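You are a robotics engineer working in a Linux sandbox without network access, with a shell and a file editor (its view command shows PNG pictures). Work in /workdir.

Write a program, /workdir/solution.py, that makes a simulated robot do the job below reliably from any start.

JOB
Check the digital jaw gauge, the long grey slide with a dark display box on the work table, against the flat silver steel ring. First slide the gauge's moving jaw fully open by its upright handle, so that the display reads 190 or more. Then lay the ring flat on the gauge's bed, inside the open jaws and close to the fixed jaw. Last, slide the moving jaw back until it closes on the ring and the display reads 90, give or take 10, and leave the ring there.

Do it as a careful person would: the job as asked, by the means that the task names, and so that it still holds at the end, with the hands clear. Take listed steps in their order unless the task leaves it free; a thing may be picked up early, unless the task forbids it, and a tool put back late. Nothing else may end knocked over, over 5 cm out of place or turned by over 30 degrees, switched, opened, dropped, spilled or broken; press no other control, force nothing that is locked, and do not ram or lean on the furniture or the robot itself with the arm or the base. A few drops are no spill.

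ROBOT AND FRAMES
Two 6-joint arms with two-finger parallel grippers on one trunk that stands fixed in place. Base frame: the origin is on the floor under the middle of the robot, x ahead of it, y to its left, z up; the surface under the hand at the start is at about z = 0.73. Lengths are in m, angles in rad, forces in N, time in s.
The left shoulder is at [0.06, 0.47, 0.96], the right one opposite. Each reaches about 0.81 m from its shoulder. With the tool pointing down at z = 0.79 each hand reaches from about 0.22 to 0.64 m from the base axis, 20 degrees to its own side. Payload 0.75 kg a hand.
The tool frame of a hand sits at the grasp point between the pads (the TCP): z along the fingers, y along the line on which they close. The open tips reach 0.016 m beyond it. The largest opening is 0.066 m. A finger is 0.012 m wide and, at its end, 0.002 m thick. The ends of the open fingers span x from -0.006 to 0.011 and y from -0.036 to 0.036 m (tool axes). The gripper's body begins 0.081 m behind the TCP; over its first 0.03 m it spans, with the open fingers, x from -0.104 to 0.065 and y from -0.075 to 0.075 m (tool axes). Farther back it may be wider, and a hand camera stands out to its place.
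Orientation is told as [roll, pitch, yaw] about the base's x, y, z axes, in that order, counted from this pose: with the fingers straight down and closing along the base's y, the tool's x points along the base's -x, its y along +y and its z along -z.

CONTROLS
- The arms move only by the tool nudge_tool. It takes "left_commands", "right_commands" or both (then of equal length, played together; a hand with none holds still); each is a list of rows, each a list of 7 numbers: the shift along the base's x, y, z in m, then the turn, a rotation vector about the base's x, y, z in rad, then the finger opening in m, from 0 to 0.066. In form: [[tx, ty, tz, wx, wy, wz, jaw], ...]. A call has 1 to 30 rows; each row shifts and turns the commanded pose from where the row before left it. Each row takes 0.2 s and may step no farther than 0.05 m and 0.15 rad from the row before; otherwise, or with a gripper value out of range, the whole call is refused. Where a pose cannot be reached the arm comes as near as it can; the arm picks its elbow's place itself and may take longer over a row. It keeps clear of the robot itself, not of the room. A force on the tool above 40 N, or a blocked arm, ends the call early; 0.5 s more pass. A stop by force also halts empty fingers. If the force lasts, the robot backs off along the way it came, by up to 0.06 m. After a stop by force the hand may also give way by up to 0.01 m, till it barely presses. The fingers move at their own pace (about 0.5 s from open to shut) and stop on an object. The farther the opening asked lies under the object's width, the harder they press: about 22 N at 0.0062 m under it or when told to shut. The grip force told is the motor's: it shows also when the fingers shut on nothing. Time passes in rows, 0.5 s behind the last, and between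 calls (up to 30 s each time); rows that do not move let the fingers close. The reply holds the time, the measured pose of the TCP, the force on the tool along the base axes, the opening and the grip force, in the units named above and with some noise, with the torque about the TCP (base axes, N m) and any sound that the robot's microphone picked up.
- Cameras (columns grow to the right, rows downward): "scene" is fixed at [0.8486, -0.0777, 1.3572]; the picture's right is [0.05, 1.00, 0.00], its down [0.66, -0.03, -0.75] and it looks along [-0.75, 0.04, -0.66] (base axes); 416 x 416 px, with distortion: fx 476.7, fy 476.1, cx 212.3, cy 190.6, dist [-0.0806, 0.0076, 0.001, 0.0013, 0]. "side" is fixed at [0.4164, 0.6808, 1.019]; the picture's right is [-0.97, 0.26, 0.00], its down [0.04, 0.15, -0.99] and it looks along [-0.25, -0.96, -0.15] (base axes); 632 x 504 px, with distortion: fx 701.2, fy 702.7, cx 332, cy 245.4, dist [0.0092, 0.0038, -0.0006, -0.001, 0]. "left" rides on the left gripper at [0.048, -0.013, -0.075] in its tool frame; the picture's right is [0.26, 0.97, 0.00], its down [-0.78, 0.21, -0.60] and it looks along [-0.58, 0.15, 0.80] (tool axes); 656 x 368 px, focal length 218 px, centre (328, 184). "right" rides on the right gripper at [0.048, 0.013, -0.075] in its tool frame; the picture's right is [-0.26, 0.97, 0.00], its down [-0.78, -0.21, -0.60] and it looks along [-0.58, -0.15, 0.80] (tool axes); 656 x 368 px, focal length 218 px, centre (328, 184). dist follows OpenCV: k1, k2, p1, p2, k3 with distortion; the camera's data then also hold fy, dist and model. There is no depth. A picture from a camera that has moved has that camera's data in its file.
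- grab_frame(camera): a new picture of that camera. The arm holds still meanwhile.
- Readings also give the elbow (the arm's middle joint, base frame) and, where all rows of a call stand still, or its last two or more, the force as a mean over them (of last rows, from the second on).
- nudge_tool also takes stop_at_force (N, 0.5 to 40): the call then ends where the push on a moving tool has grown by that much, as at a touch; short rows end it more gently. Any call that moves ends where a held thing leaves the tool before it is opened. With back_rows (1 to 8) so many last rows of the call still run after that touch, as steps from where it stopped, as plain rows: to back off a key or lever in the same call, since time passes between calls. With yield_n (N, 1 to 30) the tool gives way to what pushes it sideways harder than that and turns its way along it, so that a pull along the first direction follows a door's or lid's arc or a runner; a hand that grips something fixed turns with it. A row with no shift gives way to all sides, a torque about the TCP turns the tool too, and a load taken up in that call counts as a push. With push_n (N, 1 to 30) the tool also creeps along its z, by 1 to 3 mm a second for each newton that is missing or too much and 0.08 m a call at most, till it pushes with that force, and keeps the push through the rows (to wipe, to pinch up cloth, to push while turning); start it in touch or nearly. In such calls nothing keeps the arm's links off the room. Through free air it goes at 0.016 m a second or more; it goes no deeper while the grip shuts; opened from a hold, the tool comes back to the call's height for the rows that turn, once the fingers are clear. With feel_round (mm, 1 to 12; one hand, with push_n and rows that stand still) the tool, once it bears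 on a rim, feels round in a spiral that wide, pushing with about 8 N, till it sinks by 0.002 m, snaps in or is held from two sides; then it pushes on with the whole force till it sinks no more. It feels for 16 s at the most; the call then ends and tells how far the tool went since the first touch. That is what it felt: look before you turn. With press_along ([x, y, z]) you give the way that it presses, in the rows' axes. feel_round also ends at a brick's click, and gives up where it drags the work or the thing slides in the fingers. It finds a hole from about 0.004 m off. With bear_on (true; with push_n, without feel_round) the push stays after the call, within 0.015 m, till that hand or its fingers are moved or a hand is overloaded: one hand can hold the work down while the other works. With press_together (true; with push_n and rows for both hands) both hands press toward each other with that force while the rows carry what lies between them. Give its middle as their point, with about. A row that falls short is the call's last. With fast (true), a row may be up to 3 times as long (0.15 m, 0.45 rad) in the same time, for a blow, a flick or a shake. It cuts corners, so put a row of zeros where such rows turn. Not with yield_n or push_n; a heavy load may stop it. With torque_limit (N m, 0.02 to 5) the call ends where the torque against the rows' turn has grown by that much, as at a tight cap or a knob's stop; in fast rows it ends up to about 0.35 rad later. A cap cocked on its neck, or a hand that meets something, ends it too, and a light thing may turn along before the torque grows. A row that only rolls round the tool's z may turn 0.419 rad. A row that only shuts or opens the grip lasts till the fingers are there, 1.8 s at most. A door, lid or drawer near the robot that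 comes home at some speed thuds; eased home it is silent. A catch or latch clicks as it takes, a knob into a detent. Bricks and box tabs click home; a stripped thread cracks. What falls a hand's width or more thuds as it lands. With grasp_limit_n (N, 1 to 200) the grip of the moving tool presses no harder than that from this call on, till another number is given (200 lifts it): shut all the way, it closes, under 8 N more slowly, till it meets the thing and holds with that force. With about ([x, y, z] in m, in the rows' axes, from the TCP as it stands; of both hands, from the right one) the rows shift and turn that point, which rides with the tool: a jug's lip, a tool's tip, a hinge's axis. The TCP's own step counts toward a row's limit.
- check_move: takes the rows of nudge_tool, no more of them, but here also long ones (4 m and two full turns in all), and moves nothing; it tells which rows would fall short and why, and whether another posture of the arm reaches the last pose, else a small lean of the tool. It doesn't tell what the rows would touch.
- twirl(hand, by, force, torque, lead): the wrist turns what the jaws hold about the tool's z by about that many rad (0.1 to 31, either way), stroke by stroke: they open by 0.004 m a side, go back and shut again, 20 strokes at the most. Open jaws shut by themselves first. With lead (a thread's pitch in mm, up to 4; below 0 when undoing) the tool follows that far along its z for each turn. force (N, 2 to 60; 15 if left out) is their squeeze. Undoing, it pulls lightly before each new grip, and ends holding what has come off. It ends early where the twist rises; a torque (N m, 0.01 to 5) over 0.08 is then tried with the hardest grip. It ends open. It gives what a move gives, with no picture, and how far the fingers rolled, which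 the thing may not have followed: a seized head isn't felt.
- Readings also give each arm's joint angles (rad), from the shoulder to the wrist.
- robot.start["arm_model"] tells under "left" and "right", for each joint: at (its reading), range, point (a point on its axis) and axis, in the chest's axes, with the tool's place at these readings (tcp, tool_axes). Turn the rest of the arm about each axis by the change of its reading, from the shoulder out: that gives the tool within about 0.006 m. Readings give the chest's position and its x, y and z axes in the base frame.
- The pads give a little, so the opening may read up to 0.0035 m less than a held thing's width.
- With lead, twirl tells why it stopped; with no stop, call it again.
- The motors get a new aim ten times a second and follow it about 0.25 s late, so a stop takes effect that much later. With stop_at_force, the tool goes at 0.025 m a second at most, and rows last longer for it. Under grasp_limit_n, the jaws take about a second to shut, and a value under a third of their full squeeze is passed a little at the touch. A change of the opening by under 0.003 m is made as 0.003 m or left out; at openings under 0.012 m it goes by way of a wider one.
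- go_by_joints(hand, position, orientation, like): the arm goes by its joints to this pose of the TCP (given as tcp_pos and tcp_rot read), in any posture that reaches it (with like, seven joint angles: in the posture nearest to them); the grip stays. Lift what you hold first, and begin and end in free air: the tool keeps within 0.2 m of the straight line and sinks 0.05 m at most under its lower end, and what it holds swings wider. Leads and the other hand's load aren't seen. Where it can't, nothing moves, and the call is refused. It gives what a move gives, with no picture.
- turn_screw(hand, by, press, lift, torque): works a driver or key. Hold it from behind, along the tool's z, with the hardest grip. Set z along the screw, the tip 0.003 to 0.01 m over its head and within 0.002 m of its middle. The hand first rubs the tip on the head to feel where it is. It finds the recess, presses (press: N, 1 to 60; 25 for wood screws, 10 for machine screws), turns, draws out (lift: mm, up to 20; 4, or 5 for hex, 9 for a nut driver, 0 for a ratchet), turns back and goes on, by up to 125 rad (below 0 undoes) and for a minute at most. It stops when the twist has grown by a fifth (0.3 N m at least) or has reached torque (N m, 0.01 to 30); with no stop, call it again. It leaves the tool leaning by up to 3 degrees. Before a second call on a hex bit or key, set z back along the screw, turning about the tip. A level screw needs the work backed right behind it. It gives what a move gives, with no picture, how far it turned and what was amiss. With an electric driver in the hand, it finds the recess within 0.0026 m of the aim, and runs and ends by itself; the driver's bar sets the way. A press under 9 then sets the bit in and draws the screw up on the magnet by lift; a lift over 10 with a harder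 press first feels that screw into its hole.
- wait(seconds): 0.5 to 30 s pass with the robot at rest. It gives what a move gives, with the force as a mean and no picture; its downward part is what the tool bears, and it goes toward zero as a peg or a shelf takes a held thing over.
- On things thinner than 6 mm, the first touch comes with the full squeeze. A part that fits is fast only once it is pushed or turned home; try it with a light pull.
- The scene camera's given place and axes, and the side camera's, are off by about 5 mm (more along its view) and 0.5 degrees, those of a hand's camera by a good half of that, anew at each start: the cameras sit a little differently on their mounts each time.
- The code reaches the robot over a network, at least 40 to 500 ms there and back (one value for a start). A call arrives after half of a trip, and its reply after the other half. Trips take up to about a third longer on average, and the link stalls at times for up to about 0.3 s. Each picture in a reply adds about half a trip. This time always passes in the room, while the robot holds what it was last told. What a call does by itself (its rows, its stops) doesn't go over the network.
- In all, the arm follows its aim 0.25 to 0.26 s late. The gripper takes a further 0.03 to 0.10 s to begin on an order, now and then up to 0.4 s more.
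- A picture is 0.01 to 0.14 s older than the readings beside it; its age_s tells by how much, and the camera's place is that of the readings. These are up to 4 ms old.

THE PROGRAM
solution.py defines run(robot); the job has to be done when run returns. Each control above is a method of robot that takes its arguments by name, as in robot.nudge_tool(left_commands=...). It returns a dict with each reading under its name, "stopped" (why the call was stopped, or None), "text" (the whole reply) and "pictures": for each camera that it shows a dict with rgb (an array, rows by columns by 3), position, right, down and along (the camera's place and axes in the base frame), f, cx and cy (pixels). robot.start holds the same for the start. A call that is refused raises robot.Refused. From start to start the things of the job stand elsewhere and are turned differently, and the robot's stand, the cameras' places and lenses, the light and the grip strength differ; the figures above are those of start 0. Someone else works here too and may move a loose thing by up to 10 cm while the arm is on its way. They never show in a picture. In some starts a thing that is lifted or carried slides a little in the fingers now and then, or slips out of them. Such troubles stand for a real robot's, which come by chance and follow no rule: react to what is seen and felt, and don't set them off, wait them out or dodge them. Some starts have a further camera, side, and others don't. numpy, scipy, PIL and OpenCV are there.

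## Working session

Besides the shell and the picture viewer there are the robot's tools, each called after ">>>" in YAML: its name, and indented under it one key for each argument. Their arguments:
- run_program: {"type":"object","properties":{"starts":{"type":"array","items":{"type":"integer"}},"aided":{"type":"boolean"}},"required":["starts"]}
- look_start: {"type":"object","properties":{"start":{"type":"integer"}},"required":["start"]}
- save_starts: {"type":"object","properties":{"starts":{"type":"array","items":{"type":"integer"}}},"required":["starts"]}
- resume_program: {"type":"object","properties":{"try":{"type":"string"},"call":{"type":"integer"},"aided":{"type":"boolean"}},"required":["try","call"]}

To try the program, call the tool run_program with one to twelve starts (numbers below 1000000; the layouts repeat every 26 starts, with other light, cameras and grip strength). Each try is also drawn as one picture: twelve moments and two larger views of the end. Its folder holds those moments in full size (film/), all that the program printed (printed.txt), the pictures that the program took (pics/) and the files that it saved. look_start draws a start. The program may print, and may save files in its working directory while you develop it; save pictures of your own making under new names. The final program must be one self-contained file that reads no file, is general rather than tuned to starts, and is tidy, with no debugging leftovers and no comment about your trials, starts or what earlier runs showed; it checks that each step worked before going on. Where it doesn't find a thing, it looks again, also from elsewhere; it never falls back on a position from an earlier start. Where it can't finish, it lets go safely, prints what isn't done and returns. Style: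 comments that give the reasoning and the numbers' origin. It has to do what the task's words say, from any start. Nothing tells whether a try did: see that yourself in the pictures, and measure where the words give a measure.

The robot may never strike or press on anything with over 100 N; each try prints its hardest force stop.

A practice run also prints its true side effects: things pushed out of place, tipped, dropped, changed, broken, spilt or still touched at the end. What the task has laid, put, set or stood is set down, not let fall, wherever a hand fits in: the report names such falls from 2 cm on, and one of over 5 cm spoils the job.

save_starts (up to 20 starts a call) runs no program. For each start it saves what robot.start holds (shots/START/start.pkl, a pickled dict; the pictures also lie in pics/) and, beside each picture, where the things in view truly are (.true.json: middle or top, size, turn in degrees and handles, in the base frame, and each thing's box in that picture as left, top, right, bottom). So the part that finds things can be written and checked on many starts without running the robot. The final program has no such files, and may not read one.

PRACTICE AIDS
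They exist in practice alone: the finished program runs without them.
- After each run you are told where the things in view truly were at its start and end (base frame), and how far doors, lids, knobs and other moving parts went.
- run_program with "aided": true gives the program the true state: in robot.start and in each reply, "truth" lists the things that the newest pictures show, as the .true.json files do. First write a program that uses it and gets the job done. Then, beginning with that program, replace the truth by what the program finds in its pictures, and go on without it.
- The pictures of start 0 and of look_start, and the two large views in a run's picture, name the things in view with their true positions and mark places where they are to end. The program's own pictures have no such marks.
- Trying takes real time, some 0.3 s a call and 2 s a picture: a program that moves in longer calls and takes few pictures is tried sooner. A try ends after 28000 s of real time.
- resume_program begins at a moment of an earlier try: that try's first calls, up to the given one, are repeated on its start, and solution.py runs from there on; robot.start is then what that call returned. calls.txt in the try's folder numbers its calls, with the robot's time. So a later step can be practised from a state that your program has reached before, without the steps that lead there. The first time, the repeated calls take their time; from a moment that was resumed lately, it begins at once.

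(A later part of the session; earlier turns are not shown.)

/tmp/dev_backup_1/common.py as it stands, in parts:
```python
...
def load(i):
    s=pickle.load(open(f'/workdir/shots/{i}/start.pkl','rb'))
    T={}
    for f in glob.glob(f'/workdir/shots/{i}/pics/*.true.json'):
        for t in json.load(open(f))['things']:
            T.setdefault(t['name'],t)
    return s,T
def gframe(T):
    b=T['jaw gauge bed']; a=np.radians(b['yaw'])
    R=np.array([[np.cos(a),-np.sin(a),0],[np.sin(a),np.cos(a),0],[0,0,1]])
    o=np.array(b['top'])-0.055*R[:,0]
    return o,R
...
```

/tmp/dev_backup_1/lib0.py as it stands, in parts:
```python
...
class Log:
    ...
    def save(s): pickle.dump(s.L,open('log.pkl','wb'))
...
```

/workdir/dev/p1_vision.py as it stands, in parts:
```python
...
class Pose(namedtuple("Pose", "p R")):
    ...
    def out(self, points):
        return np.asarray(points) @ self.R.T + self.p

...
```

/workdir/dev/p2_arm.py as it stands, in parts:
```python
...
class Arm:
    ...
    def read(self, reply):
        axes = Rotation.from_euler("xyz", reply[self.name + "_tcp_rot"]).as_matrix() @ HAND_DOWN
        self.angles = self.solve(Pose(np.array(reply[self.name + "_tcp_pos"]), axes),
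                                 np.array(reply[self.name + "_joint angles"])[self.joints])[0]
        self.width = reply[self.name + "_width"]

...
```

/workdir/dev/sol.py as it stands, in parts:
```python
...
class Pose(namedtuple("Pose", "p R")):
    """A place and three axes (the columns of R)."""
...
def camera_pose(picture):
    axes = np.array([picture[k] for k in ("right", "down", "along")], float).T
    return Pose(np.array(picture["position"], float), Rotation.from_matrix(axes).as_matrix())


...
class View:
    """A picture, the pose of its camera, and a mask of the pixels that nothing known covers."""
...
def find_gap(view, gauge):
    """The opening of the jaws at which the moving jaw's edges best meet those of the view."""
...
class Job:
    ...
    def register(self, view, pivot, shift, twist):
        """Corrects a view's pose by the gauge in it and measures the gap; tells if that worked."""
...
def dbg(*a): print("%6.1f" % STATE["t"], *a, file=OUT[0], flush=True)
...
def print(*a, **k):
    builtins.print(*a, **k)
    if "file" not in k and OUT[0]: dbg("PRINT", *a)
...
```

View /workdir/runs/018_start36/film.png

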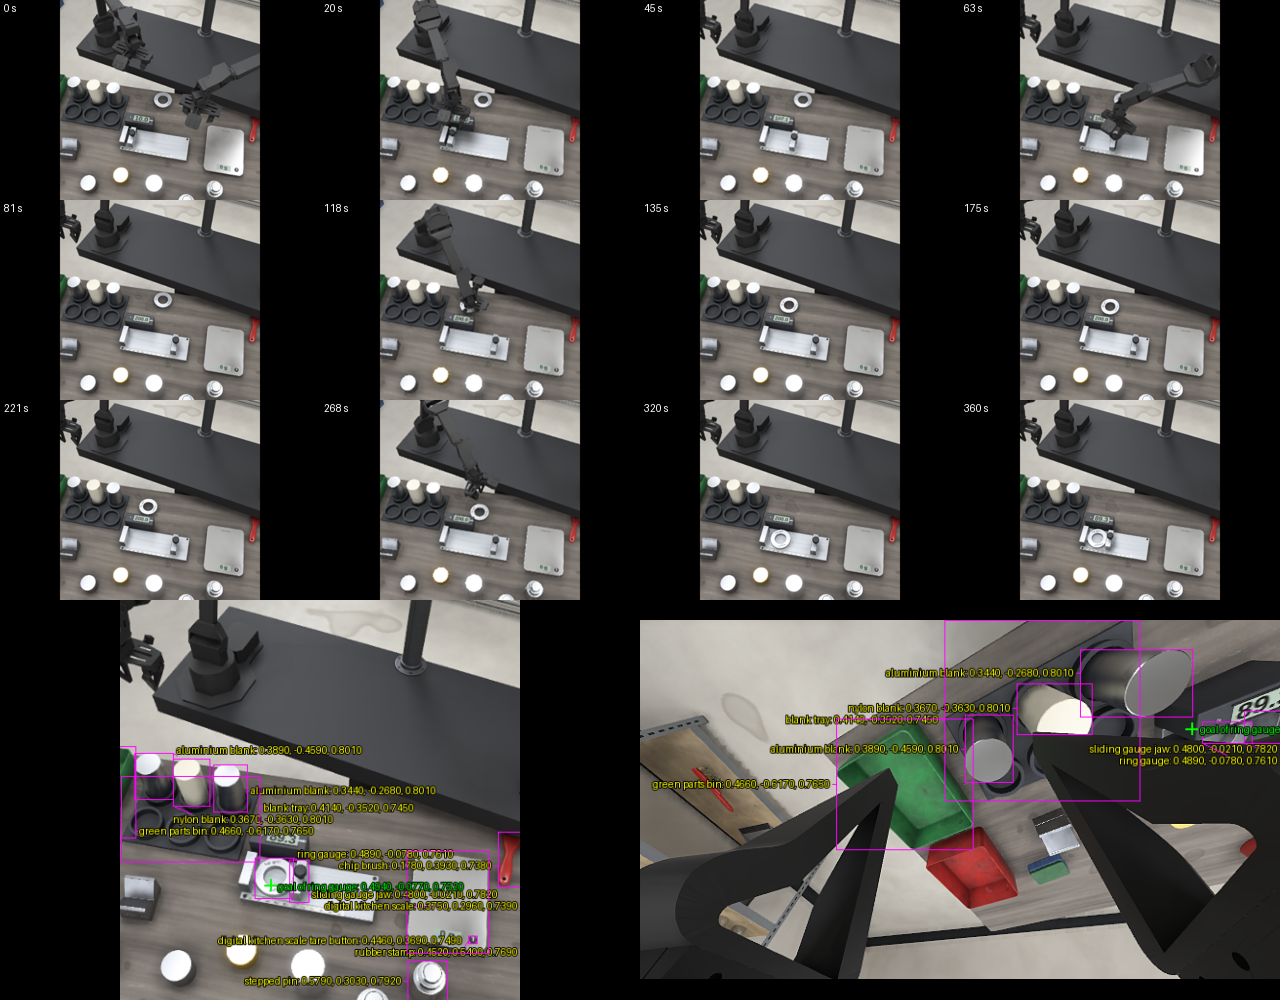

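```bash
cd /workdir && awk '$1>=197 && $1<=206' runs/018_start36/dbg.txt | sed -e 's/  */ /g' | cut -c1-250; echo; awk '$1>=270.1 && $1<=279' runs/018_start36/dbg.txt | sed -e 's/  */ /g' | cut -c1-250; echo; awk '$1>=283.4 && $1<=299' runs/018_start36/dbg.txt | grep -E "#|follow|offsets" | sed -e 's/  */ /g' | cut -c1-250
```

```text
 197.7 #103 right [0.3166, -0.1316, 0.7892] F [-9.7, -11.6, 2.4] w 0.0449 0.1
 197.7 follow right 1 way [ 1 1 -1 1 1 1] short [-0.5 2.7 0.5 4.9 1.5 -8.3] fric [ 2. 23. 8.8 5.7 6. 4. ] droop [ -3.4 -27. 35.5 7.6 -60.6 -10.3] err [-1. -0.2 -1.1 0.5 5.9 4.8] True
 197.7 #104 grab_frame {'camera': 'right'}
 197.7 ring q 0.83 [ 63.2 190.3 -4.5] tilt [ 7.5 -8.2] moved [-0.6 -0.1 -0.5] TRUE ring [ 61.5 188.4 -4. ] tilt 0 gap 200.0
 197.7 stage 0.04 miss [1.9 1.3 1.7] 15.3
 200.5 #105 right [0.3086, -0.134, 0.7539] F [1.2, 1.1, 5.2] w 0.0449 0.1
 200.5 follow right 7 way [ 1 1 1 1 -1 -1] short [-0.8 1.5 -2. -1. -4.8 -2.7] fric [ 2. 23. 8.5 5.7 6. 2. ] droop [ -3.9 -24.3 35.8 12.5 -59.1 -16.6] err [ 1.4 0.7 -0.4 3.6 -4.5 2. ] True
 200.5 #106 grab_frame {'camera': 'right'}
 200.5 ring q 0.73 [ 63.2 189.9 -3.8] tilt [ 9. -10.2] moved [-0.1 0. 0.2] TRUE ring [ 61.5 188.4 -4. ] tilt 0 gap 200.0
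 200.5 stage 0.006 miss [-0.6 -0.5 0.1] 15.5
 202.3 #107 right [0.3096, -0.1345, 0.749] F [-3.2, -1.6, 13.2] w 0.0452 0.6
 202.3 follow right 2 way [-1 1 1 1 -1 -1] short [ 0.2 4.9 2. 8.3 -10.6 -14.6] fric [ 2. 23. 7.5 5.7 6. 3.4] droop [ -4.6 -22.8 34.8 11.5 -63.8 -18. ] err [-0.5 1. -2.5 8. 0.3 7. ] False
 203.4 #108 right [0.3114, -0.1421, 0.7486] F [-3.3, -2.0, 0.9] w 0.0261 0.1 stopped in row 1 (right hand): the force on the tool passed its limit at 40 N (the readings are from after the stop); the commanded pose is now the measured one
 203.4 PRINT Looking again, since stopped in row 1 (right hand): the force on the tool passed its limit at 40 N (the readings are from after the stop); the commanded pose is now the measured one
 204.5 #109 right [0.3118, -0.1423, 0.7488] F [5.4, 6.9, 4.0] w 0.0203 25.0
 204.5 follow right 1 way [0 0 0 0 0 0] short [ 2.6 18.1 -34. -13.3 51.1 9.9] fric [ 2. 23. 7.5 5.7 6. 3.4] droop [ -4.6 -22.8 34.8 11.5 -63.8 -18. ] err [ -0.4 0.2 -0.2 -28.2 22. 9.7] False
 205.8 #110 right [0.3117, -0.1389, 0.7494] F [1.9, 4.0, 0.4] w 0.0449 0.1

 272.6 #137 right [0.2822, -0.0464, 0.7562] F [-5.3, -9.7, 5.1] w 0.0449 0.0
 272.6 follow right 6 way [ 1 1 -1 1 -1 -1] short [ 0.7 2.7 -3.4 11.3 4.9 -8.2] fric [ 6. 27.6 7.8 6. 4. 2. ] droop [-15.1 -29.5 31.9 47.9 -37.4 -56.7] err [-1.4 0.9 -0.4 0.7 7.5 1.3] True
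 273.7 #138 right [0.2804, -0.045, 0.7561] F [-7.6, -12.5, 4.0] w 0.0449 0.0
 273.7 follow right 1 way [ 1 1 -1 1 1 -1] short [-2.4 -0.9 4.4 7.5 -6.2 -8.5] fric [ 6. 27.6 7.8 6. 4. 2. ] droop [-14.4 -26.9 28.5 59.2 -32.5 -64.9] err [ 0.4 -0.5 -0.3 4.3 0.5 -0.3] True
 273.7 #139 grab_frame {'camera': 'right'}
 273.7 ring q 0.83 [116. 168.8 -4.5] tilt [-8.9 -2.6] moved [-1.1 1.2 -0.5] TRUE ring [113.1 167.2 -4. ] tilt 0 gap 200.0
 273.7 stage 0.006 miss [ 1.4 -0.9 1. ] 10.1
 275.5 #140 right [0.281, -0.045, 0.7505] F [4.2, 4.2, 13.6] w 0.0452 0.9
 275.5 follow right 2 way [ 1 1 1 -1 -1 1] short [ 2.9 8.2 -6.1 5.6 -0.6 -2.1] fric [ 6. 27.6 7.8 6. 1.5 2. ] droop [-16.8 -27.8 33. 66.7 -36.3 -73.4] err [-1.3 1.8 -2.3 0.5 3.6 0.8] False
 276.8 #141 right [0.2732, -0.0441, 0.7502] F [-4.1, -0.7, 13.7] w 0.0207 25.4
 276.8 #142 grab_frame {'camera': 'right'}
 276.8 ring q 0.64 [115.6 174.6 -4.2] tilt [-5.6 -0.7] moved [-6.7 -0.2 0.1] TRUE ring [114.5 173.1 -4. ] tilt 0 gap 200.0
 276.8 held [ 1.3 -34.7 0.6] [-169.2 13.1 -985.5] w 20.7
 276.8 carry [ 60.6 176.6 -22.2] M 1.09
 278.8 #143 right [0.2794, -0.0424, 0.768] F [1.1, 2.1, -16.5] w 0.0207 25.3
 278.8 follow right 3 way [-1 -1 -1 -1 1 1] short [ 8. 9.2 7. 8.5 -0.7 -3.8] fric [ 6. 27.6 7.8 6. 1.5 2. ] droop [-16.8 -27.8 33. 66.7 -36.3 -73.4] err [ -6.3 -1.6 -6. -10.6 11.9 5.6] True
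 278.8 #144 grab_frame {'camera': 'right'}
 278.8 register q 0.14 n 14 move [0.3 0.2 0.5] [-3. -2.6 3.2] doubt [ 2.2 1.8 2.2 13.8 13.4 13.3 3. ] gap 199.5 TRUE ring [114.1 167. 14. ] tilt 1 gap 200.0
 278.8 ring q 0.62 [115.4 167.7 14.3] tilt [-16. -14.7] moved [0. 0. 0.1] TRUE ring [114.1 167. 14. ] tilt 1 gap 200.0
 278.8 held [ 1.2 -34.7 0.5] [-168.5 17.9 -985.5] w 20.7
 278.8 carry [ 60.4 169.7 -3.7] M 1.09

 288.3 #147 right [0.4754, -0.0391, 0.8519] F [-23.4, -22.9, -7.3] w 0.0203 25.0
 288.3 follow right 17 way [-1 1 -1 -1 1 1] short [ 9.9 -53. 95.7 -50.4 -63.4 56.5] fric [ 4.4 25.7 6.4 6. 1.5 2. ] droop [-12.3 -27.6 41.1 63.6 -38.2 -68.5] err [ -0.9 -6.3 2.4 -14.3 -45. -38. ] True
 288.3 #148 grab_frame {'camera': 'right'}
 288.3 offsets [ 52.7 -0.2 -4.8 -70.7 35.6 42.7] tcp in gauge [ 88.2 8.1 100.5]
 291.0 #149 right [0.4845, -0.0266, 0.8226] F [-24.2, -23.6, -5.8] w 0.0203 25.1
 291.0 follow right 6 way [-1 1 -1 1 1 1] short [ 4.1 -77.9 155. -45. -83.2 40.9] fric [ 4.4 21.7 6.4 6. 1.5 2. ] droop [ -8.4 -31.6 49.1 55.6 -46.2 -60.5] err [ -0.7 -9.9 -0.7 -27.5 -31.5 -38.6] True
 291.0 #150 grab_frame {'camera': 'right'}
 291.0 offsets [ 36.6 -20.6 42. -38.5 9.7 18.9] tcp in gauge [94.6 -3.5 69. ]
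 292.9 #151 right [0.4844, -0.0178, 0.8342] F [1.8, 1.4, 0.4] w 0.0203 25.6 stopped in row 3 (right hand): the force on the tool passed its limit at 40 N (the readings are from after the stop); the commanded pose is now the measured one
 292.9 #152 grab_frame {'camera': 'right'}
 292.9 offsets [ 36.9 -47.6 93.7 -38.8 -17.1 18.1] tcp in gauge [103.1 -5. 79.3]
 295.0 #153 right [0.4811, -0.016, 0.8022] F [1.5, 0.3, -1.5] w 0.0203 25.4 stopped in row 3 (right hand): the force on the tool passed its limit at 40 N (the readings are from after the stop); the commanded pose is now the measured one
 295.0 #154 grab_frame {'camera': 'right'}
 295.0 offsets [ 33. -28.6 43.7 -29.3 6.1 11. ] tcp in gauge [102.4 2.6 34.2]
 296.9 #155 right [0.474, -0.0216, 0.7769] F [21.1, 18.8, 5.6] w 0.0211 24.9
 296.9 follow right 2 way [ 0 1 1 0 -1 -1] short [ 11.7 45.8 -100.8 -46. 69.4 49.3] fric [ 4.4 21.7 6.4 2. 1.5 2. ] droop [ -6.7 -39.6 57.1 51.6 -54.2 -52.5] err [ 2.1 0.3 1.1 -43.5 -13.4 -19.5] False
 298.3 #156 right [0.4742, -0.0224, 0.777] F [19.4, 15.9, 6.8] w 0.0215 25.4
 298.3 follow right 2 way [ 0 1 1 0 -1 -1] short [ 14.6 54.1 -98.7 -48.1 70.9 41.7] fric [ 4.4 21.7 6.4 2. 1.5 2. ] droop [ -6.7 -39.6 57.1 51.6 -54.2 -52.5] err [ -0.2 0.8 -5.1 -51.7 -4. -2.4] False
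 298.3 #157 grab_frame {'camera': 'right'}
 298.3 offsets [ 23.5 -20.2 41.1 -10.7 13.5 2.3] tcp in gauge [98.5 6.8 23.6]
```

```bash
cd /workdir && grep -n -E "carry \[|drag|PRINT|survey|set down|ring q|offsets|follow" runs/018_start45/dbg.txt | sed -e 's/  */ /g' | awk '$2>=185' | cut -c1-200 | awk '/carry \[/{c++} c>=1' | head -60; cat dev/t14.py
```

```text
284: 185.1 carry [ 99.6 227.4 -21.9] M 1.09
286: 187.1 follow left 3 way [ 1 -1 1 -1 1 1] short [-1.3 -4.7 1.6 9.7 -0.3 -0.9] fric [ 3.1 17.8 6.1 1.5 2.1 2. ] droop [ 4.3 -15.5 -0.8 -6.7 -19.2 10.1] err [ 0.4 -0.6 2.2 -6.1 3.4 7.9] True
288: 187.1 ring q 0.56 [154.6 225.2 6.4] tilt [-3.2 6.4] moved [-0. 0.1 -0.2] TRUE ring [152.8 223.7 6. ] tilt 1 gap 200.0
290: 187.1 carry [ 99.6 227.2 -11.6] M 1.09
292: 191.7 follow left 16 way [ 1 -1 -1 -1 1 1] short [ 0. -4.9 9.2 -5.3 1.4 16.6] fric [ 3.1 18.7 6.4 1.5 2.1 2. ] droop [ 3.8 -16.4 -0.5 -2.8 -19.3 9.8] err [-1.1 2.9 -0.7 7.1 6.6 11.4] True
295: 191.7 offsets [-35.4 -4.5 -7.6 65.8 92.2 57.4] tcp in gauge [135.7 196.1 106.3]
296: 191.7 ring q 0.51 [150.4 226.2 105. ] tilt [-1.6 16.6] moved [0. 0.9 0.1] TRUE ring [148.2 225.8 102. ] tilt 1 gap 200.0
298: 191.7 carry [ 95.4 228.2 87. ] M 1.06
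300: 196.4 follow left 16 way [-1 1 -1 -1 1 1] short [ 0.6 13.9 -14.5 -8.3 20.7 3.9] fric [ 3.1 18.7 4.6 1.5 2.1 2. ] droop [ 3.8 -18.4 1.3 -4.9 -18.7 16.4] err [-0.3 1.5 -5.5 18.8 9.3 0.6] True
303: 196.4 offsets [-37.2 -37.1 71.9 51.8 42.9 46.9] tcp in gauge [ 86.7 -25.9 103.1]
304: 196.4 ring q 0.63 [ 72.9 4.5 101.3] tilt [-27.2 4.7] moved [ 0.1 0.1 -0.1] TRUE ring [ 56.9 3.7 105. ] tilt 2 gap 200.0
306: 196.4 carry [17.9 6.5 83.3] M 1.37
308: 199.1 follow left 6 way [ 1 1 -1 1 1 1] short [ -1.4 8.9 -11.2 -3.1 18.2 6. ] fric [ 3. 21.5 4.6 1.5 2.1 2. ] droop [ 3.9 -15.6 -4.5 -8.3 -10.7 18. ] err [-0.1 2.1 -3.5 11.8 11. 5.5] True
311: 199.1 offsets [-38.1 -45.9 83.7 64.8 38.4 41.1] tcp in gauge [ 66.5 -30.9 78.5]
312: 199.1 ring q 0.60 [52.8 -0.5 77.6] tilt [-0.2 6.9] moved [-0.1 0.2 0. ] TRUE ring [38.3 -1.3 78. ] tilt 2 gap 200.0
314: 199.1 carry [-2.2 1.5 59.6] M 1.43
316: 201.9 follow left 6 way [-1 1 1 -1 -1 -1] short [ 2.1 8.6 7.9 -2.9 -7.5 -1.9] fric [ 2.7 21.5 4.6 1.5 2.1 2. ] droop [ 3.6 -12.1 -9. -9.5 -3.4 20.4] err [-2.1 0.8 -8.1 9.1 3.4 -4.4] True
319: 201.9 ring q 0.26 [53.3 -3.1 53.4] tilt [-2.2 46.5] moved [-1.1 0. -2.8] TRUE ring [36.4 -4.9 58. ] tilt 16 gap 200.0
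320: 201.9 ring q 0.58 [53. -3.9 57.5] tilt [-143.1 243.4] moved [-0.4 -0.1 1.2] TRUE ring [36.4 -4.9 58. ] tilt 16 gap 200.0
322: 201.9 carry [-2. -1.9 39.5] M 1.43
323: 201.9 PRINT The carry was held up: the left arm cannot reach
326: 201.9 ring q 0.61 [52.8 -4. 57.3] tilt [-144.4 249.9] moved [ 0. -0. -0.] TRUE ring [36.4 -4.9 58. ] tilt 16 gap 200.0
328: 201.9 carry [-2.2 -2. 39.3] M 1.43
329: 201.9 PRINT The carry was held up: the left arm cannot reach
332: 201.9 ring q 0.61 [52.9 -3.9 57.3] tilt [-144.9 250.3] moved [-0. 0. 0.] TRUE ring [36.4 -4.9 58. ] tilt 16 gap 200.0
334: 201.9 carry [-2.1 -1.9 39.3] M 1.43
335: 201.9 PRINT The carry was held up: the left arm cannot reach
338: 201.9 ring q 0.60 [52.9 -4. 57.2] tilt [-143.7 251.8] moved [0. 0.1 0. ] TRUE ring [36.4 -4.9 58. ] tilt 17 gap 200.0
340: 201.9 carry [-2.1 -2. 39.2] M 1.43
341: 201.9 PRINT The carry was held up: the left arm cannot reach
344: 201.9 ring q 0.60 [52.9 -3.9 57.3] tilt [-144.1 251.6] moved [-0. 0. 0.] TRUE ring [36.4 -4.9 58. ] tilt 17 gap 200.0
346: 201.9 carry [-2.1 -1.9 39.3] M 1.43
347: 201.9 PRINT The carry was held up: the left arm cannot reach
350: 201.9 offsets [-39.6 -44.6 82.7 69.6 37.3 38.9] tcp in gauge [ 66.7 -35. 56.4]
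351: 201.9 ring q 0.61 [52.8 -4.3 56.9] tilt [-142.5 257.2] moved [ 0. -0. 0.] TRUE ring [36.4 -4.9 58. ] tilt 17 gap 200.0
353: 201.9 carry [-2.2 -2.3 38.9] M 1.43
354: 201.9 PRINT The carry was held up: the left arm cannot reach
357: 201.9 ring q 0.60 [52.8 -4.3 56.9] tilt [-142. 257.6] moved [0. 0. 0.] TRUE ring [36.4 -4.9 58. ] tilt 17 gap 200.0
359: 201.9 carry [-2.2 -2.3 38.9] M 1.43
360: 201.9 PRINT The carry was held up: the left arm cannot reach
363: 201.9 ring q 0.60 [52.8 -4.4 56.9] tilt [-142.7 258.3] moved [-0. 0. 0.] TRUE ring [36.4 -4.9 58. ] tilt 17 gap 200.0
365: 201.9 carry [-2.2 -2.4 38.9] M 1.43
366: 201.9 PRINT The carry was held up: the left arm cannot reach
369: 201.9 ring q 0.60 [52.6 -4.3 56.7] tilt [-141.4 258.4] moved [0. 0. 0.] TRUE ring [36.4 -4.9 58. ] tilt 17 gap 200.0
371: 201.9 carry [-2.4 -2.3 38.7] M 1.43
372: 201.9 PRINT The carry was held up: the left arm cannot reach
375: 201.9 ring q 0.60 [52.6 -4.3 56.7] tilt [-141.7 259.2] moved [-0. 0. 0.] TRUE ring [36.2 -5.9 58. ] tilt 17 gap 200.0
377: 201.9 carry [-2.4 -2.3 38.7] M 1.43
378: 201.9 PRINT The carry was held up: the left arm cannot reach
381: 201.9 ring q 0.60 [52.6 -4.3 56.6] tilt [-141.9 260.9] moved [-0. 0. -0.] TRUE ring [36.2 -5.9 58. ] tilt 17 gap 200.0
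383: 201.9 carry [-2.4 -2.3 38.6] M 1.43
384: 201.9 PRINT The carry was held up: the left arm cannot reach
387: 201.9 ring q 0.59 [52.6 -4.3 56.6] tilt [-142. 263.4] moved [ 0. -0. -0.] TRUE ring [36.2 -5.9 58. ] tilt 17 gap 200.0
389: 201.9 PRINT Looking again, since the ring does not come into place
391: 210.1 follow left 2 way [-1 1 1 -1 -1 -1] short [ 4.7 -13.1 -4.7 -1.2 -0.5 -6.9] fric [ 2.3 21.5 6.2 2.1 3.6 2.4] droop [ 4. -8.6 -7.4 -10.1 -4.9 20. ] err [ 0.1 -4.5 10.7 -10.2 -16. -11. ] False
392: 210.1 set down [ -0.5 4.5 -15.3]
394: 211.4 follow left 2 way [-1 1 1 -1 -1 -1] short [ 3.6 -13.5 1.5 5.7 -6.8 -6.2] fric [ 2.3 21.5 6.2 2.1 3.6 2.4] droop [ 4. -8.6 -7.4 -10.1 -4.9 20. ] err [ -0.2 -4.4 9.1 -15.4 -11.2 -7.1] False
395: 211.4 set down [ -0.1 4.4 -13.8]
397: 212.7 follow left 2 way [-1 1 1 -1 -1 -1] short [ 3. 9.3 -6.8 -7.2 1.4 -1.7] fric [ 2.3 21.5 6.2 2.1 3.6 2.4] droop [ 4. -8.6 -7.4 -10.1 -4.9 20. ] err [-0.8 -0.6 -3.8 8. -2.9 -6.8] False
398: 212.7 set down [ 0.7 0.6 -1.3]
import sys,re; sys.path.insert(0,'/workdir/dev')
from sol import *
L=pickle.load(open(f'runs/{sys.argv[1]}/log.pkl','rb'))
class R: pass
rb=R(); rb.start=L[0][2]
arms={n:Arm(rb,n,[]) for n in('left','right')}
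aim={n:a.aim for n,a in arms.items()}; qa0={n:a.angles for n,a in arms.items()}
I=lambda v:mm(v).round().astype(int)
for i,(n,kw,rep) in enumerate(L[1:],1):
    if n=='nudge_tool':
        h='left' if 'left_commands' in kw else 'right'; a=arms[h]; m0=a.angles
        rows=kw[h+'_commands']; m=re.search(r'as the arm can: row (\d+)',rep['text'])
        if m: rows=rows[:int(m[1])-1]
        for r in rows: aim[h]=Pose(aim[h].p+r[:3],turn(r[3:6])@aim[h].R)
        for b in arms.values(): b.read(rep)
        qa=a.solve(aim[h],a.angles)[0]; rd=np.array(rep[h+'_joint angles'])[a.joints]
        if int(sys.argv[2])<=i<=int(sys.argv[3]): print(i,h[0],a.pose.p.round(3),'q',a.angles[[1,2,4]].round(2),'rd-q',I(rd-a.angles)[[1,2,4]],'daim',I(qa-qa0[h])[[1,2,4]],'dq',I(a.angles-m0)[[1,2,4]],'lag',I(qa-a.angles),'cart',I(difference(aim[h],a.pose))[:3],'F',np.round(rep[h+'_wrist_force']).astype(int),'w%.0f'%(1000*a.width),'STOP' if rep['stopped'] else '', 'SHORT' if m else '')
        qa0[h]=qa
        if rep['stopped']:
            for k,b in arms.items(): aim[k]=b.forward(b.angles)[0]; qa0[k]=b.angles
```

```bash
cd /workdir && grep -E "follow right|stopped" runs/018_start36/dbg.txt | sed -e 's/  */ /g' -e 's/way.*short/short/' -e 's/fric.*droop/droop/' -e 's/err.*//' | awk '$1>=150 && $1<=265' | cut -c1-130; grep -E "register" runs/018_start45/dbg.txt | sed -e 's/  */ /g' | awk '$1>=160 && $1<=202' | cut -c1-200 | head -12; grep -E "#.*grab" runs/018_start45/dbg.txt | awk '$1>=190 && $1<=202' | head -4; ls runs/018_start45/pics | grep png | tail -45 | tr '\n' ' '
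```

```text
 152.4 follow right 7 short [ 0.9 2.4 1.2 5. 0.8 -3.9] droop [ -2.7 -12. -8.6 -2.6 -5.3 0.7] 
 154.6 follow right 4 short [-3.8 1.5 -5.5 7.8 3.6 -7.7] droop [ -1.7 -10.7 -8. 1.8 -4.9 -1.2] 
 157.1 follow right 6 short [ 4.2 -0.4 -2.8 -8.6 5. 6.7] droop [ -5.5 -9.2 -10.7 9.6 -1.3 -9. ] 
 158.7 follow right 1 short [ 1.7 4. 3.2 -10.4 -8.4 10.5] droop [ -1.3 -9.6 -13.5 1. 3.7 -2.3] 
 162.0 follow right 3 short [ 1.7 -1.4 4.9 2.4 -3.1 -4.1] droop [ -1.3 -9.6 -13.5 1. 3.7 -2.3] 
 165.0 #91 right [0.3025, -0.0657, 0.8085] F [0.5, 1.6, 0.2] w 0.0 20.0 stopped in row 7 (right hand): the held thing left the too
 165.0 PRINT The carry was held up: stopped in row 7 (right hand): the held thing left the tool; the commanded pose is now the mea
 167.7 follow right 8 short [-1.1 2.1 17.8 3.9 -4.5 5.2] droop [ -0.6 -9.9 -12.5 1.5 3.1 -3.1] 
 169.2 follow right 3 short [-0.9 -1.4 23.2 4.1 -5.1 0.9] droop [ -0.6 -9.9 -12.5 1.5 3.1 -3.1] 
 170.3 follow right 1 short [ 0.1 2.4 -1.8 -6.5 3.1 11.4] droop [ -1.5 -11.3 7.5 5.7 -2. -2.2] 
 174.5 follow right 15 short [ 0.4 -1.8 18.1 -15. -22.2 -11.1] droop [-1.4 -8.9 6.6 -0.9 -0.5 9.2] 
 190.4 follow right 28 short [ -1.7 -32.8 35.1 22.6 -42.5 -9. ] droop [ -1.2 -9.8 21.3 -11.9 -18.5 -1.9] 
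 193.1 follow right 6 short [ -3.1 -2.3 9.6 -0.5 -31.9 -1.9] droop [ -2.1 -29.8 41.3 8.1 -38.5 -10.9] 
 194.3 follow right 1 short [ 1.4 1.6 -0.3 -4.4 -10.1 1.5] droop [ -5.1 -32.1 46. 7.9 -54. -12.7] 
 196.6 follow right 4 short [ 1. 8.6 -10.2 4.1 3.6 1. ] droop [ -3.9 -31.3 45.8 3.5 -64.1 -11.3] 
 197.7 follow right 1 short [-0.5 2.7 0.5 4.9 1.5 -8.3] droop [ -3.4 -27. 35.5 7.6 -60.6 -10.3] 
 200.5 follow right 7 short [-0.8 1.5 -2. -1. -4.8 -2.7] droop [ -3.9 -24.3 35.8 12.5 -59.1 -16.6] 
 202.3 follow right 2 short [ 0.2 4.9 2. 8.3 -10.6 -14.6] droop [ -4.6 -22.8 34.8 11.5 -63.8 -18. ] 
 203.4 #108 right [0.3114, -0.1421, 0.7486] F [-3.3, -2.0, 0.9] w 0.0261 0.1 stopped in row 1 (right hand): the force on the tool 
 203.4 PRINT Looking again, since stopped in row 1 (right hand): the force on the tool passed its limit at 40 N (the readings are 
 204.5 follow right 1 short [ 2.6 18.1 -34. -13.3 51.1 9.9] droop [ -4.6 -22.8 34.8 11.5 -63.8 -18. ] 
 208.4 follow right 8 short [ 1.4 14.2 -23.6 -8.3 58. 4.9] droop [ -4.6 -22.8 34.8 11.5 -63.8 -18. ] 
 210.3 follow right 5 short [ -0. 13.1 -21.9 -7.9 62.9 5.9] droop [ -4.6 -22.8 34.8 11.5 -63.8 -18. ] 
 221.0 follow right 44 short [-33.3 -5.1 19.5 12.5 6.5 -33.9] droop [ -4.7 -9.7 14.8 3.6 -43.8 -12.1] 
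 233.8 follow right 14 short [ 25.6 -33.5 22.8 -9.2 -27.1 29.2] droop [-24.7 -14.8 34.3 15.8 -37.3 -32.1] 
 235.0 follow right 1 short [ 7.3 -29.9 7.4 -6.4 -9.8 11.1] droop [ -8.7 -24.8 54.3 6.6 -57.3 -12.1] 
 236.1 follow right 1 short [-0.9 -7.7 -2.2 2.4 1.6 -1.6] droop [ -1.4 -34.8 58. 0.2 -67.2 -1. ] 
 238.8 follow right 6 short [-2. 1.5 -7.5 -2.7 -3.3 9.9] droop [ -2.3 -42.6 55.8 2.6 -65.6 -2.6] 
 239.9 follow right 1 short [10.1 -2.4 7.9 -1.5 6.8 -3.6] droop [ -4.3 -41.8 48.3 -0.1 -68.8 7.3] 
 241.1 follow right 1 short [ 2.4 9. 0.1 0.6 -3.4 1.4] droop [ 1.3 -44.3 52.2 -1.6 -62. 3.7] 
 242.2 follow right 1 short [-1.9 -0.1 0.4 -0.4 -5.3 1.1] droop [ 2.5 -39.8 52.3 -1. -63.7 4.4] 
 244.3 follow right 4 short [ 0.6 4.8 -1.8 1.1 -1.3 5.9] droop [ 0.6 -39.8 52.7 -1.4 -67.3 4.9] 
 247.3 follow right 8 short [ -1.1 -6. 6.6 -12. -3.4 1. ] droop [ 0.9 -35. 51.9 -0.3 -68.6 9.6] 
 249.1 follow right 4 short [ 0. -16.1 14.9 -5.4 -1. -8.4] droop [ 0.9 -35. 51.9 -0.3 -68.6 9.6] 
 253.0 follow right 15 short [-33. 16.7 -31.8 17.3 34.1 -38.4] droop [ 0.9 -51.1 66.8 -5.6 -69.6 1.2] 
 264.9 follow right 14 short [ -0. 3.7 -9.1 19.9 12.6 -19.6] droop [-15.5 -42.7 46.8 11.7 -49.6 -18.8] 
 170.6 register q 0.70 n 369 move [-2.7 -1.6 -0.6] [ 4.4 -17.6 1.4] doubt [0.8 1.8 1.6 5.5 4.4 4. 1. ] gap 201.3 TRUE ring [154.5 226.4 -4. ] tilt 0 gap 200.0
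 191.7 register q 0.62 n 223 move [ 1.7 1.7 -1.8] [ 21.8 -29.7 2.2] doubt [0.6 0.6 0.7 5.1 2.8 2.6 3. ] gap 201.3 TRUE ring [148.2 225.8 102. ] tilt 1 gap 200.0
 196.4 register q 0.55 n 63 move [ 3.7 -8.5 5. ] [-11.3 15.4 8.4] doubt [ 2.6 5.7 1.1 15.8 31.1 11.6 3. ] gap 201.3 TRUE ring [ 56.9 3.7 105. ] tilt 2 gap 200.0
 199.1 register q 0.44 n 51 move [ 1.7 0.2 -1.8] [ 8.4 -5.7 0.6] doubt [ 1. 3.6 0.8 17.4 17.5 13.6 3. ] gap 201.3 TRUE ring [38.3 -1.3 78. ] tilt 2 gap 200.0
 201.9 register q 0.40 n 40 move [-0.1 0. 0.2] [ 1.6 -0.8 -0.9] doubt [ 1.7 3. 1.6 13.7 14.2 11.2 3. ] gap 201.3 TRUE ring [36.4 -4.9 58. ] tilt 16 gap 200.0
 201.9 register q 0.42 n 41 move [-0.1 0. 0.3] [ 1.8 -0.9 -0.9] doubt [ 1.7 3. 1.6 13.6 14.2 11.1 3. ] gap 201.3 TRUE ring [36.4 -4.9 58. ] tilt 16 gap 200.0
 201.9 register q 0.42 n 41 move [-0.2 0. 0.3] [ 2.2 -1.3 -0.8] doubt [ 1.7 3. 1.6 13.6 14.2 11. 3. ] gap 201.3 TRUE ring [36.4 -4.9 58. ] tilt 16 gap 200.0
 201.9 register q 0.42 n 41 move [-0.3 0. 0.3] [ 2.5 -1.4 -0.9] doubt [ 1.7 3. 1.6 13.6 14.2 11. 3. ] gap 201.3 TRUE ring [36.4 -4.9 58. ] tilt 17 gap 200.0
 201.9 register q 0.42 n 41 move [-0.2 0. 0.3] [ 2.4 -1.2 -1.2] doubt [ 1.7 3. 1.6 13.6 14.2 11.1 3. ] gap 201.3 TRUE ring [36.4 -4.9 58. ] tilt 17 gap 200.0
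 201.9 register q 0.42 n 41 move [-0.4 0. 0.4] [ 3.2 -1.9 -1. ] doubt [ 1.7 3. 1.5 13.6 14.2 11. 3. ] gap 201.3 TRUE ring [36.4 -4.9 58. ] tilt 17 gap 200.0
 201.9 register q 0.42 n 40 move [-0.4 -0.1 0.5] [ 1.2 -0.5 -0.3] doubt [ 1.5 2.6 2.2 13.5 14.2 10. 3. ] gap 201.3 TRUE ring [36.4 -4.9 58. ] tilt 17 gap 200.0
 201.9 register q 0.41 n 40 move [-0.3 -0.1 0.5] [ 1.2 -0.5 -0.4] doubt [ 1.5 2.7 2.2 13.5 14.3 10. 3. ] gap 201.3 TRUE ring [36.4 -4.9 58. ] tilt 17 gap 200.0
 191.7     #107 grab_frame {'camera': 'left'}
 196.4     #109 grab_frame {'camera': 'left'}
 199.1     #111 grab_frame {'camera': 'left'}
 201.9     #113 grab_frame {'camera': 'left'}
054_left.png 056_left.png 059_left.png 066_scene.png 071_right.png 074_right.png 077_right.png 083_right.png 087_right.png 089_right.png 096_scene.png 100_left.png 102_left.png 104_left.png 109_scene.png 112_left.png 114_left.png 116_left.png 122_left.png 125_left.png 127_left.png 130_left.png 132_left.png 134_left.png 137_left.png 138_left.png 139_left.png 140_left.png 141_left.png 142_left.png 143_left.png 144_left.png 145_left.png 146_left.png 147_left.png 148_left.png 158_scene.png 161_left.png 163_left.png 168_left.png 170_left.png 172_left.png 174_left.png 176_left.png 183_scene.png 
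```

```bash
cd /workdir && python3 -c "
from PIL import Image
ims=[Image.open(f'runs/018_start45/pics/{n}_left.png') for n in ('130','132','134','137')]
W,H=ims[0].size
s=Image.new('RGB',(2*W,2*H))
for i,m in enumerate(ims): s.paste(m,((i%2)*W,(i//2)*H))
s.save('dev/a.png')"; cat dev/t17.py | head -40; cat dev/common.py
```

```text
import sys,re; sys.path.insert(0,'/workdir/dev')
from sol import *
res=pickle.load(open('runs/016_start0/res.pkl','rb'))
def dist(points,box):
    low, high = np.reshape(box, (3, 2)).T
    beyond = np.maximum(low - points, points - high)
    return (np.linalg.norm(np.maximum(beyond, 0), axis=-1) + np.minimum(beyond.max(-1), 0))
for z,lean,yaw,t in res:
    m=re.search(r'\(row (\d+): ([^;]*); short by ([\d.]+)',t)
    if not m: print(lean,yaw,t[:100]); continue
    k=int(m[1])-3
    if k<0: print(lean,yaw,t[-200:]); continue
    x=0.33-0.006*k+float(m[3]); P=Pose(np.array([x,-0.15,z]),hand_axes(np.radians(yaw),np.radians(lean)))
    H=hand_points(0.045); d=dist(P.out(H),SLAB)
    print(lean,yaw,'x %.3f'%x,'d %.0f'%(1000*d.min()),mm(H[d.argmin()]),m[2][-20:])
import pickle, json, numpy as np, cv2, glob, os
def load(i):
    s=pickle.load(open(f'/workdir/shots/{i}/start.pkl','rb'))
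    T={}
    for f in glob.glob(f'/workdir/shots/{i}/pics/*.true.json'):
        for t in json.load(open(f))['things']:
            T.setdefault(t['name'],t)
    return s,T
def gframe(T):
    b=T['jaw gauge bed']; a=np.radians(b['yaw'])
    R=np.array([[np.cos(a),-np.sin(a),0],[np.sin(a),np.cos(a),0],[0,0,1]])
    o=np.array(b['top'])-0.055*R[:,0]
    return o,R
def proj(p,P):
    P=np.atleast_2d(P)-p['position']
    x=P@p['right'];y=P@p['down'];z=P@p['along']
    x=x/z;y=y/z
    if 'dist' in p:
        k1,k2,p1,p2,k3=p['dist']; r=x*x+y*y; g=1+k1*r+k2*r*r+k3*r**3
        x,y=x*g+2*p1*x*y+p2*(r+2*x*x), y*g+p1*(r+2*y*y)+2*p2*x*y
    return np.c_[p['f']*x+p['cx'],p.get('fy',p['f'])*y+p['cy']]
def ray(p,uv):
    K=np.array([[p['f'],0,p['cx']],[0,p.get('fy',p['f']),p['cy']],[0,0,1]])
    n=cv2.undistortPoints(np.array(uv,float).reshape(-1,1,2),K,np.array(p.get('dist',[0]*5),float)).reshape(-1,2)
    return n[:,:1]*p['right']+n[:,1:]*p['down']+p['along']
def box(u0,u1,v0,v1,z0,z1):
    c=np.array([[u,v,z] for u in(u0,u1) for v in (v0,v1) for z in (z0,z1)])
    return [(c[a],c[b]) for a in range(8) for b in range(a) if bin(a^b).count('1')==1]
```

View /workdir/dev/a.png

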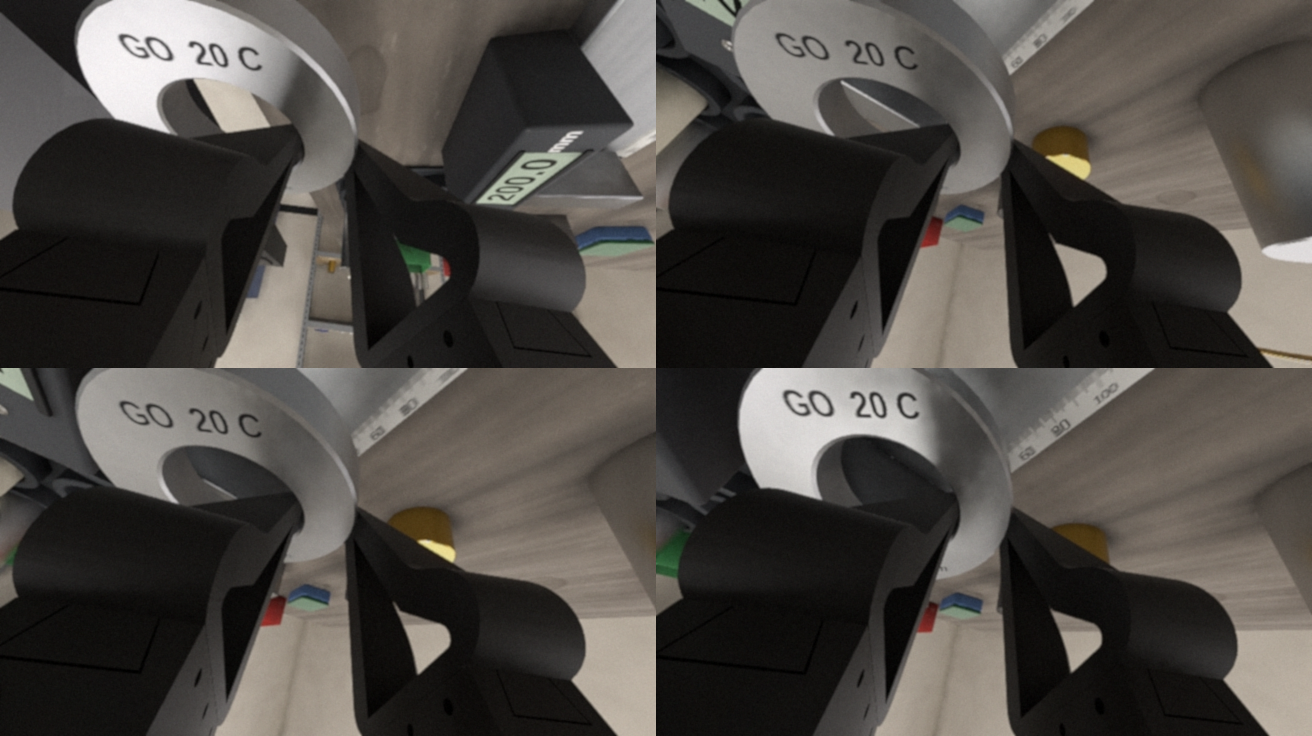

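```bash
cd /workdir && cat > dev/t18.py <<'EOF'
import sys,re,glob,numpy as np
np.set_printoptions(suppress=True,linewidth=200)
num=lambda s:np.array([float(x) for x in s.split()])
for d in sorted(sum([glob.glob(f'/workdir/runs/{a}_*') for a in sys.argv[1:]],[])):
    L=open(d+'/dbg.txt').read().split('\n'); out=[]; reg=None; ring=None; opt=''
    for l in L:
        m=re.search(r'register q ([\d.]+) n (\d+) move \[([^\]]*)\] \[[^\]]*\] doubt \[([^\]]*)\]',l)
        if m: reg=(float(m[1]),int(m[2]),num(m[3]),num(m[4]))
        m=re.search(r'#\d+ (left|right) ',l)
        if m: arm=m[1][0]
        m=re.search(r' ring q ([\d.]+) \[([^\]]*)\].*TRUE ring \[([^\]]*)\] tilt (\d+)',l)
        if m and 'survey' not in l: ring=(num(m[2]),num(m[3]),int(m[4]))
        if ' carry [' in l and ring is not None and abs(ring[1][1])<40 and reg:
            e=ring[0]-ring[1]
            out.append('n%d/%.0f mv%s e%s'%(reg[1],reg[3][1],np.round(-reg[2][1]).astype(int),np.round(e).astype(int)) if len(out)<1 else 'e%s'%np.round(e).astype(int)); reg=None
    print(d[-11:],arm,' '.join(out[:5]).replace('[ ','[').replace('  ',' '))
EOF
python3 dev/t18.py 014 015 017 018
```

```text
Traceback (most recent call last):
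  File "/workdir/dev/t18.py", line 5, in <module>
    L=open(d+'/dbg.txt').read().split('\n'); out=[]; reg=None; ring=None; opt=''
      ~~~~^^^^^^^^^^^^^^
FileNotFoundError: [Errno 2] No such file or directory: '/workdir/runs/014_start1/dbg.txt'
```

```bash
cd /workdir && python3 dev/t18.py 015 017 018
```

```text
/015_start0 l n284/2 mv1 e[5 0 3] e[4 1 3] e[1 -1 1] e[3 2 0]
015_start17 l n90/2 mv2 e[0 0 1] e[1 0 0] e[0 -1 0] e[0 0 0]
015_start19 l n131/2 mv-8 e[5 0 0] e[3 0 0] e[2 0 0] e[2 0 0] e[2 0 0]
015_start20 l n245/1 mv-2 e[3 1 1] e[2 0 0] e[1 -1 0]
/015_start5 l n208/0 mv-4 e[0 -1 0] e[-1 0 0] e[0 0 0] e[0 0 0]
017_start28 r n208/2 mv5 e[3 1 2] e[3 -1 1] e[4 0 1] e[3 0 0]
017_start29 r n195/2 mv2 e[-1 1 4] e[2 0 1] e[0 -1 0] e[2 1 0]
017_start30 r n285/2 mv-1 e[-1 0 9] e[0 -1 4] e[4 0 1] e[4 0 0]
017_start32 l n257/2 mv7 e[1 1 4] e[0 1 0] e[1 1 -1] e[2 1 1]
017_start33 r n257/1 mv0 e[2 0 0] e[2 0 0] e[2 0 0] e[1 0 -1]
017_start34 l n241/2 mv-3 e[3 0 1] e[2 1 0] e[-1 0 0] e[0 0 -1]
017_start35 r n270/2 mv5 e[2 2 1] e[4 0 2] e[5 0 1] e[4 0 0]
017_start45 l n157/2 mv-3 e[3 -1 0] e[3 -1 1] e[2 0 0] e[2 0 -1]
018_start34 r n229/2 mv-6 e[1 1 5] e[3 1 1] e[2 1 1] e[2 0 -1]
018_start35 r n260/1 mv5 e[2 0 1] e[1 0 0] e[3 1 2] e[2 -1 0]
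018_start36 l n193/2 mv0 e[5 1 2] e[2 0 1] e[2 0 1] e[2 0 2]
018_start37 r n294/2 mv14 e[2 1 2] e[3 1 1] e[0 0 0] e[1 -1 -1]
018_start38 l n281/1 mv0 e[0 0 -1] e[2 0 0] e[3 1 0] e[2 0 0] e[0 0 0]
018_start39 r n237/1 mv3 e[1 -1 6] e[4 0 2] e[3 0 1] e[4 3 0]
018_start40 r n104/1 mv-6 e[0 -3 0] e[-1 0 0] e[0 0 -1] e[0 -2 -1]
018_start41 r n315/2 mv-9 e[-3 -1 3] e[-2 0 -2] e[-3 0 -1] e[-2 0 -1]
018_start42 l n217/1 mv0 e[0 0 0] e[1 0 1] e[2 0 0] e[1 0 0]
018_start43 l n127/2 mv12 e[-2 1 1] e[0 0 0] e[-1 0 0] e[0 0 0]
018_start44 r n289/0 mv-2 e[-1 1 1] e[-1 0 1] e[-1 1 0] e[-1 0 1] e[-1 0 1]
018_start45 l n63/6 mv8 e[16 1 -4] e[14 1 0] e[17 1 0] e[16 1 -1] e[16 1 -1]
```

```bash
cd /workdir && cat > dev/t19.py <<'EOF'
# replays the scene surveys of logged runs: gap and ring against the truth
import sys,glob; sys.path.insert(0,'/workdir/dev')
from sol import *
import sol
sol.dbg=lambda *a:None
def scenes(d):
    L=pickle.load(open(d+'/log.pkl','rb')); T={}
    for n,kw,rep in L:
        for t in rep.get('truth') or []: T[t['name']]=t
        if n=='grab_frame' and kw['camera']=='scene': yield L[0][2],rep['pictures']['scene'],dict(T)
if __name__=='__main__':
    out=[]
    for d in sorted(sum([glob.glob(f'/workdir/runs/{a}') for a in sys.argv[1:]],[])):
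        for k,(s,p,T) in enumerate(scenes(d)): out.append((d[-11:],k,p,T))
    pickle.dump(out,open('/workdir/dev/scenes.pkl','wb')); print(len(out))
EOF
python3 dev/t19.py '015_*' '017_*' '018_*' && cat > dev/t20.py <<'EOF'
import sys,glob; sys.path.insert(0,'/workdir/dev')
from sol import *
import sol
sol.dbg=lambda *a:None
from common import gframe
S=pickle.load(open('/workdir/dev/scenes.pkl','rb'))
class R: pass
prev=None; line=''
for d,k,p,T in S[int(sys.argv[1])::int(sys.argv[2])]:
    j=Job.__new__(Job); j.gap=j.ring=None; o,A=gframe(T); j.gauge=Pose(o,A)
    v=View(p,camera_pose(p)); j.register(v,o,0.0045,0.01)
    g0=j.gap=find_gap(v,j.gauge); j.register(v,o,0.002,0.005)
    true=0.2-T['sliding gauge jaw']['now']
    line+=' %s/%d:%.0f:%+.0f,%+.1f'%(d[-2:],k,1000*true,1000*(g0-true),1000*(j.gap-true))
print(line)
EOF
export OMP_NUM_THREADS=1; python3 dev/t20.py 0 2 & python3 dev/t20.py 1 2; wait
python3 -c "
from PIL import Image
import glob
f=sorted(glob.glob('runs/018_start34/pics/*scene.png'))[-1]
Image.open(f).crop((110,200,310,330)).resize((1000,650),Image.BICUBIC).save('dev/a.png')"
```

```text
131
 t0/0:10:-0,+0.1 t0/2:200:+0,+0.7 t0/4:200:+0,+0.6 17/0:10:-0,+0.2 17/2:200:+0,+0.5 17/4:90:+2,+0.5 19/1:75:+1,+1.1 19/3:200:+0,+1.3 20/0:10:-0,+0.9 20/2:200:+0,+1.1 20/4:87:+1,+0.6 t5/1:200:+0,+1.1 t5/3:89:+1,+0.8 28/1:200:+0,+1.2 28/3:200:+0,+1.1 29/0:10:-0,+0.1 29/2:200:+0,+0.4 30/0:10:-0,+0.0 30/2:200:+0,+0.6 32/0:10:-0,-0.1 32/2:200:+0,+0.9 32/4:90:-0,+0.2 33/1:200:-2,-0.8 33/3:200:-2,-0.8 34/0:10:-0,-0.5 34/2:200:+0,-0.4 35/1:200:+0,+0.1 35/3:200:+0,+0.1 45/0:10:-2,+0.2 45/2:200:+0,+1.2 45/4:200:+0,+1.2 45/6:200:+0,+1.2 45/8:200:+0,+1.0 34/1:105:-1,-0.3 34/3:200:+0,-0.5 35/0:10:-0,+0.0 35/2:200:+0,+0.1 35/4:88:+2,+0.2 36/1:107:-1,-0.4 36/3:200:+0,-0.9 36/5:200:+0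,-0.8 36/7:200:+0,-0.9 37/0:10:+2,+1.1 37/2:200:-2,+0.4 37/4:90:+0,+0.7 38/1:107:+1,+0.8 38/3:200:+0,+1.3 38/5:88:+2,+0.6 39/1:200:+0,+0.6 39/3:200:+0,+0.6 40/0:10:-0,+0.2 40/2:200:+0,+0.7 41/0:10:-0,+0.0 41/2:200:+0,+0.7 42/0:10:-0,+0.2 42/2:200:+0,+1.0 42/4:200:+0,+0.8 43/0:10:-0,+0.1 43/2:200:+0,+0.2 43/4:89:+1,+0.0 44/1:74:+2,-0.1 44/3:200:+0,+0.0 45/0:10:-2,+0.2 45/2:200:+0,+1.2 45/4:200:+0,+1.1 45/6:89:-1,+0.3
 t0/1:140:+0,+0.5 t0/3:200:+0,+0.7 t0/5:89:+1,+0.3 17/1:75:+1,+0.5 17/3:200:+0,+0.5 19/0:10:-0,+0.8 19/2:200:+0,+1.4 19/4:89:+1,+1.1 20/1:107:+1,+0.8 20/3:200:+0,+1.1 t5/0:10:-0,+0.4 t5/2:200:+0,+1.0 28/0:10:+2,+0.8 28/2:200:+0,+1.2 28/4:89:+1,+0.6 29/1:200:+0,+0.4 29/3:88:-0,-0.0 30/1:200:+0,+0.8 30/3:87:+3,+0.2 32/1:75:-1,+0.1 32/3:200:+0,+0.8 33/0:10:-0,-0.3 33/2:200:-2,-0.8 33/4:89:-1,-0.3 34/1:106:+2,-0.0 35/0:10:-0,+0.0 35/2:200:+0,+0.2 35/4:87:+1,-0.1 45/1:76:-0,+0.9 45/3:200:+0,+1.2 45/5:200:+0,+1.1 45/7:200:+0,+1.1 34/0:10:-0,-0.5 34/2:200:+0,-0.4 34/4:88:-0,-0.1 35/1:200:+0,+0.1 35/3:200:+0,+0.1 36/0:10:-0,-0.0 36/2:200:+0,-0.7 36/4:200:+0,-0.9 36/6:200:+0,-0.7 36/8:89:+1,-0.5 37/1:75:+1,+0.7 37/3:200:-2,+0.4 38/0:10:-0,-0.1 38/2:200:+0,+1.3 38/4:200:+0,+1.2 39/0:10:-0,+1.0 39/2:200:+0,+0.7 39/4:90:-0,+0.5 40/1:200:+0,+0.8 40/3:90:+0,+0.5 41/1:200:+0,+0.7 41/3:89:+1,+0.4 42/1:139:+1,+0.7 42/3:200:+0,+0.9 42/5:89:+1,+0.8 43/1:77:+1,+0.2 43/3:200:+0,+0.1 44/0:10:+2,-0.3 44/2:200:+0,+0.1 44/4:90:+2,-0.1 45/1:75:+1,+1.0 45/3:200:+0,+1.1 45/5:200:+0,+1.0
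```

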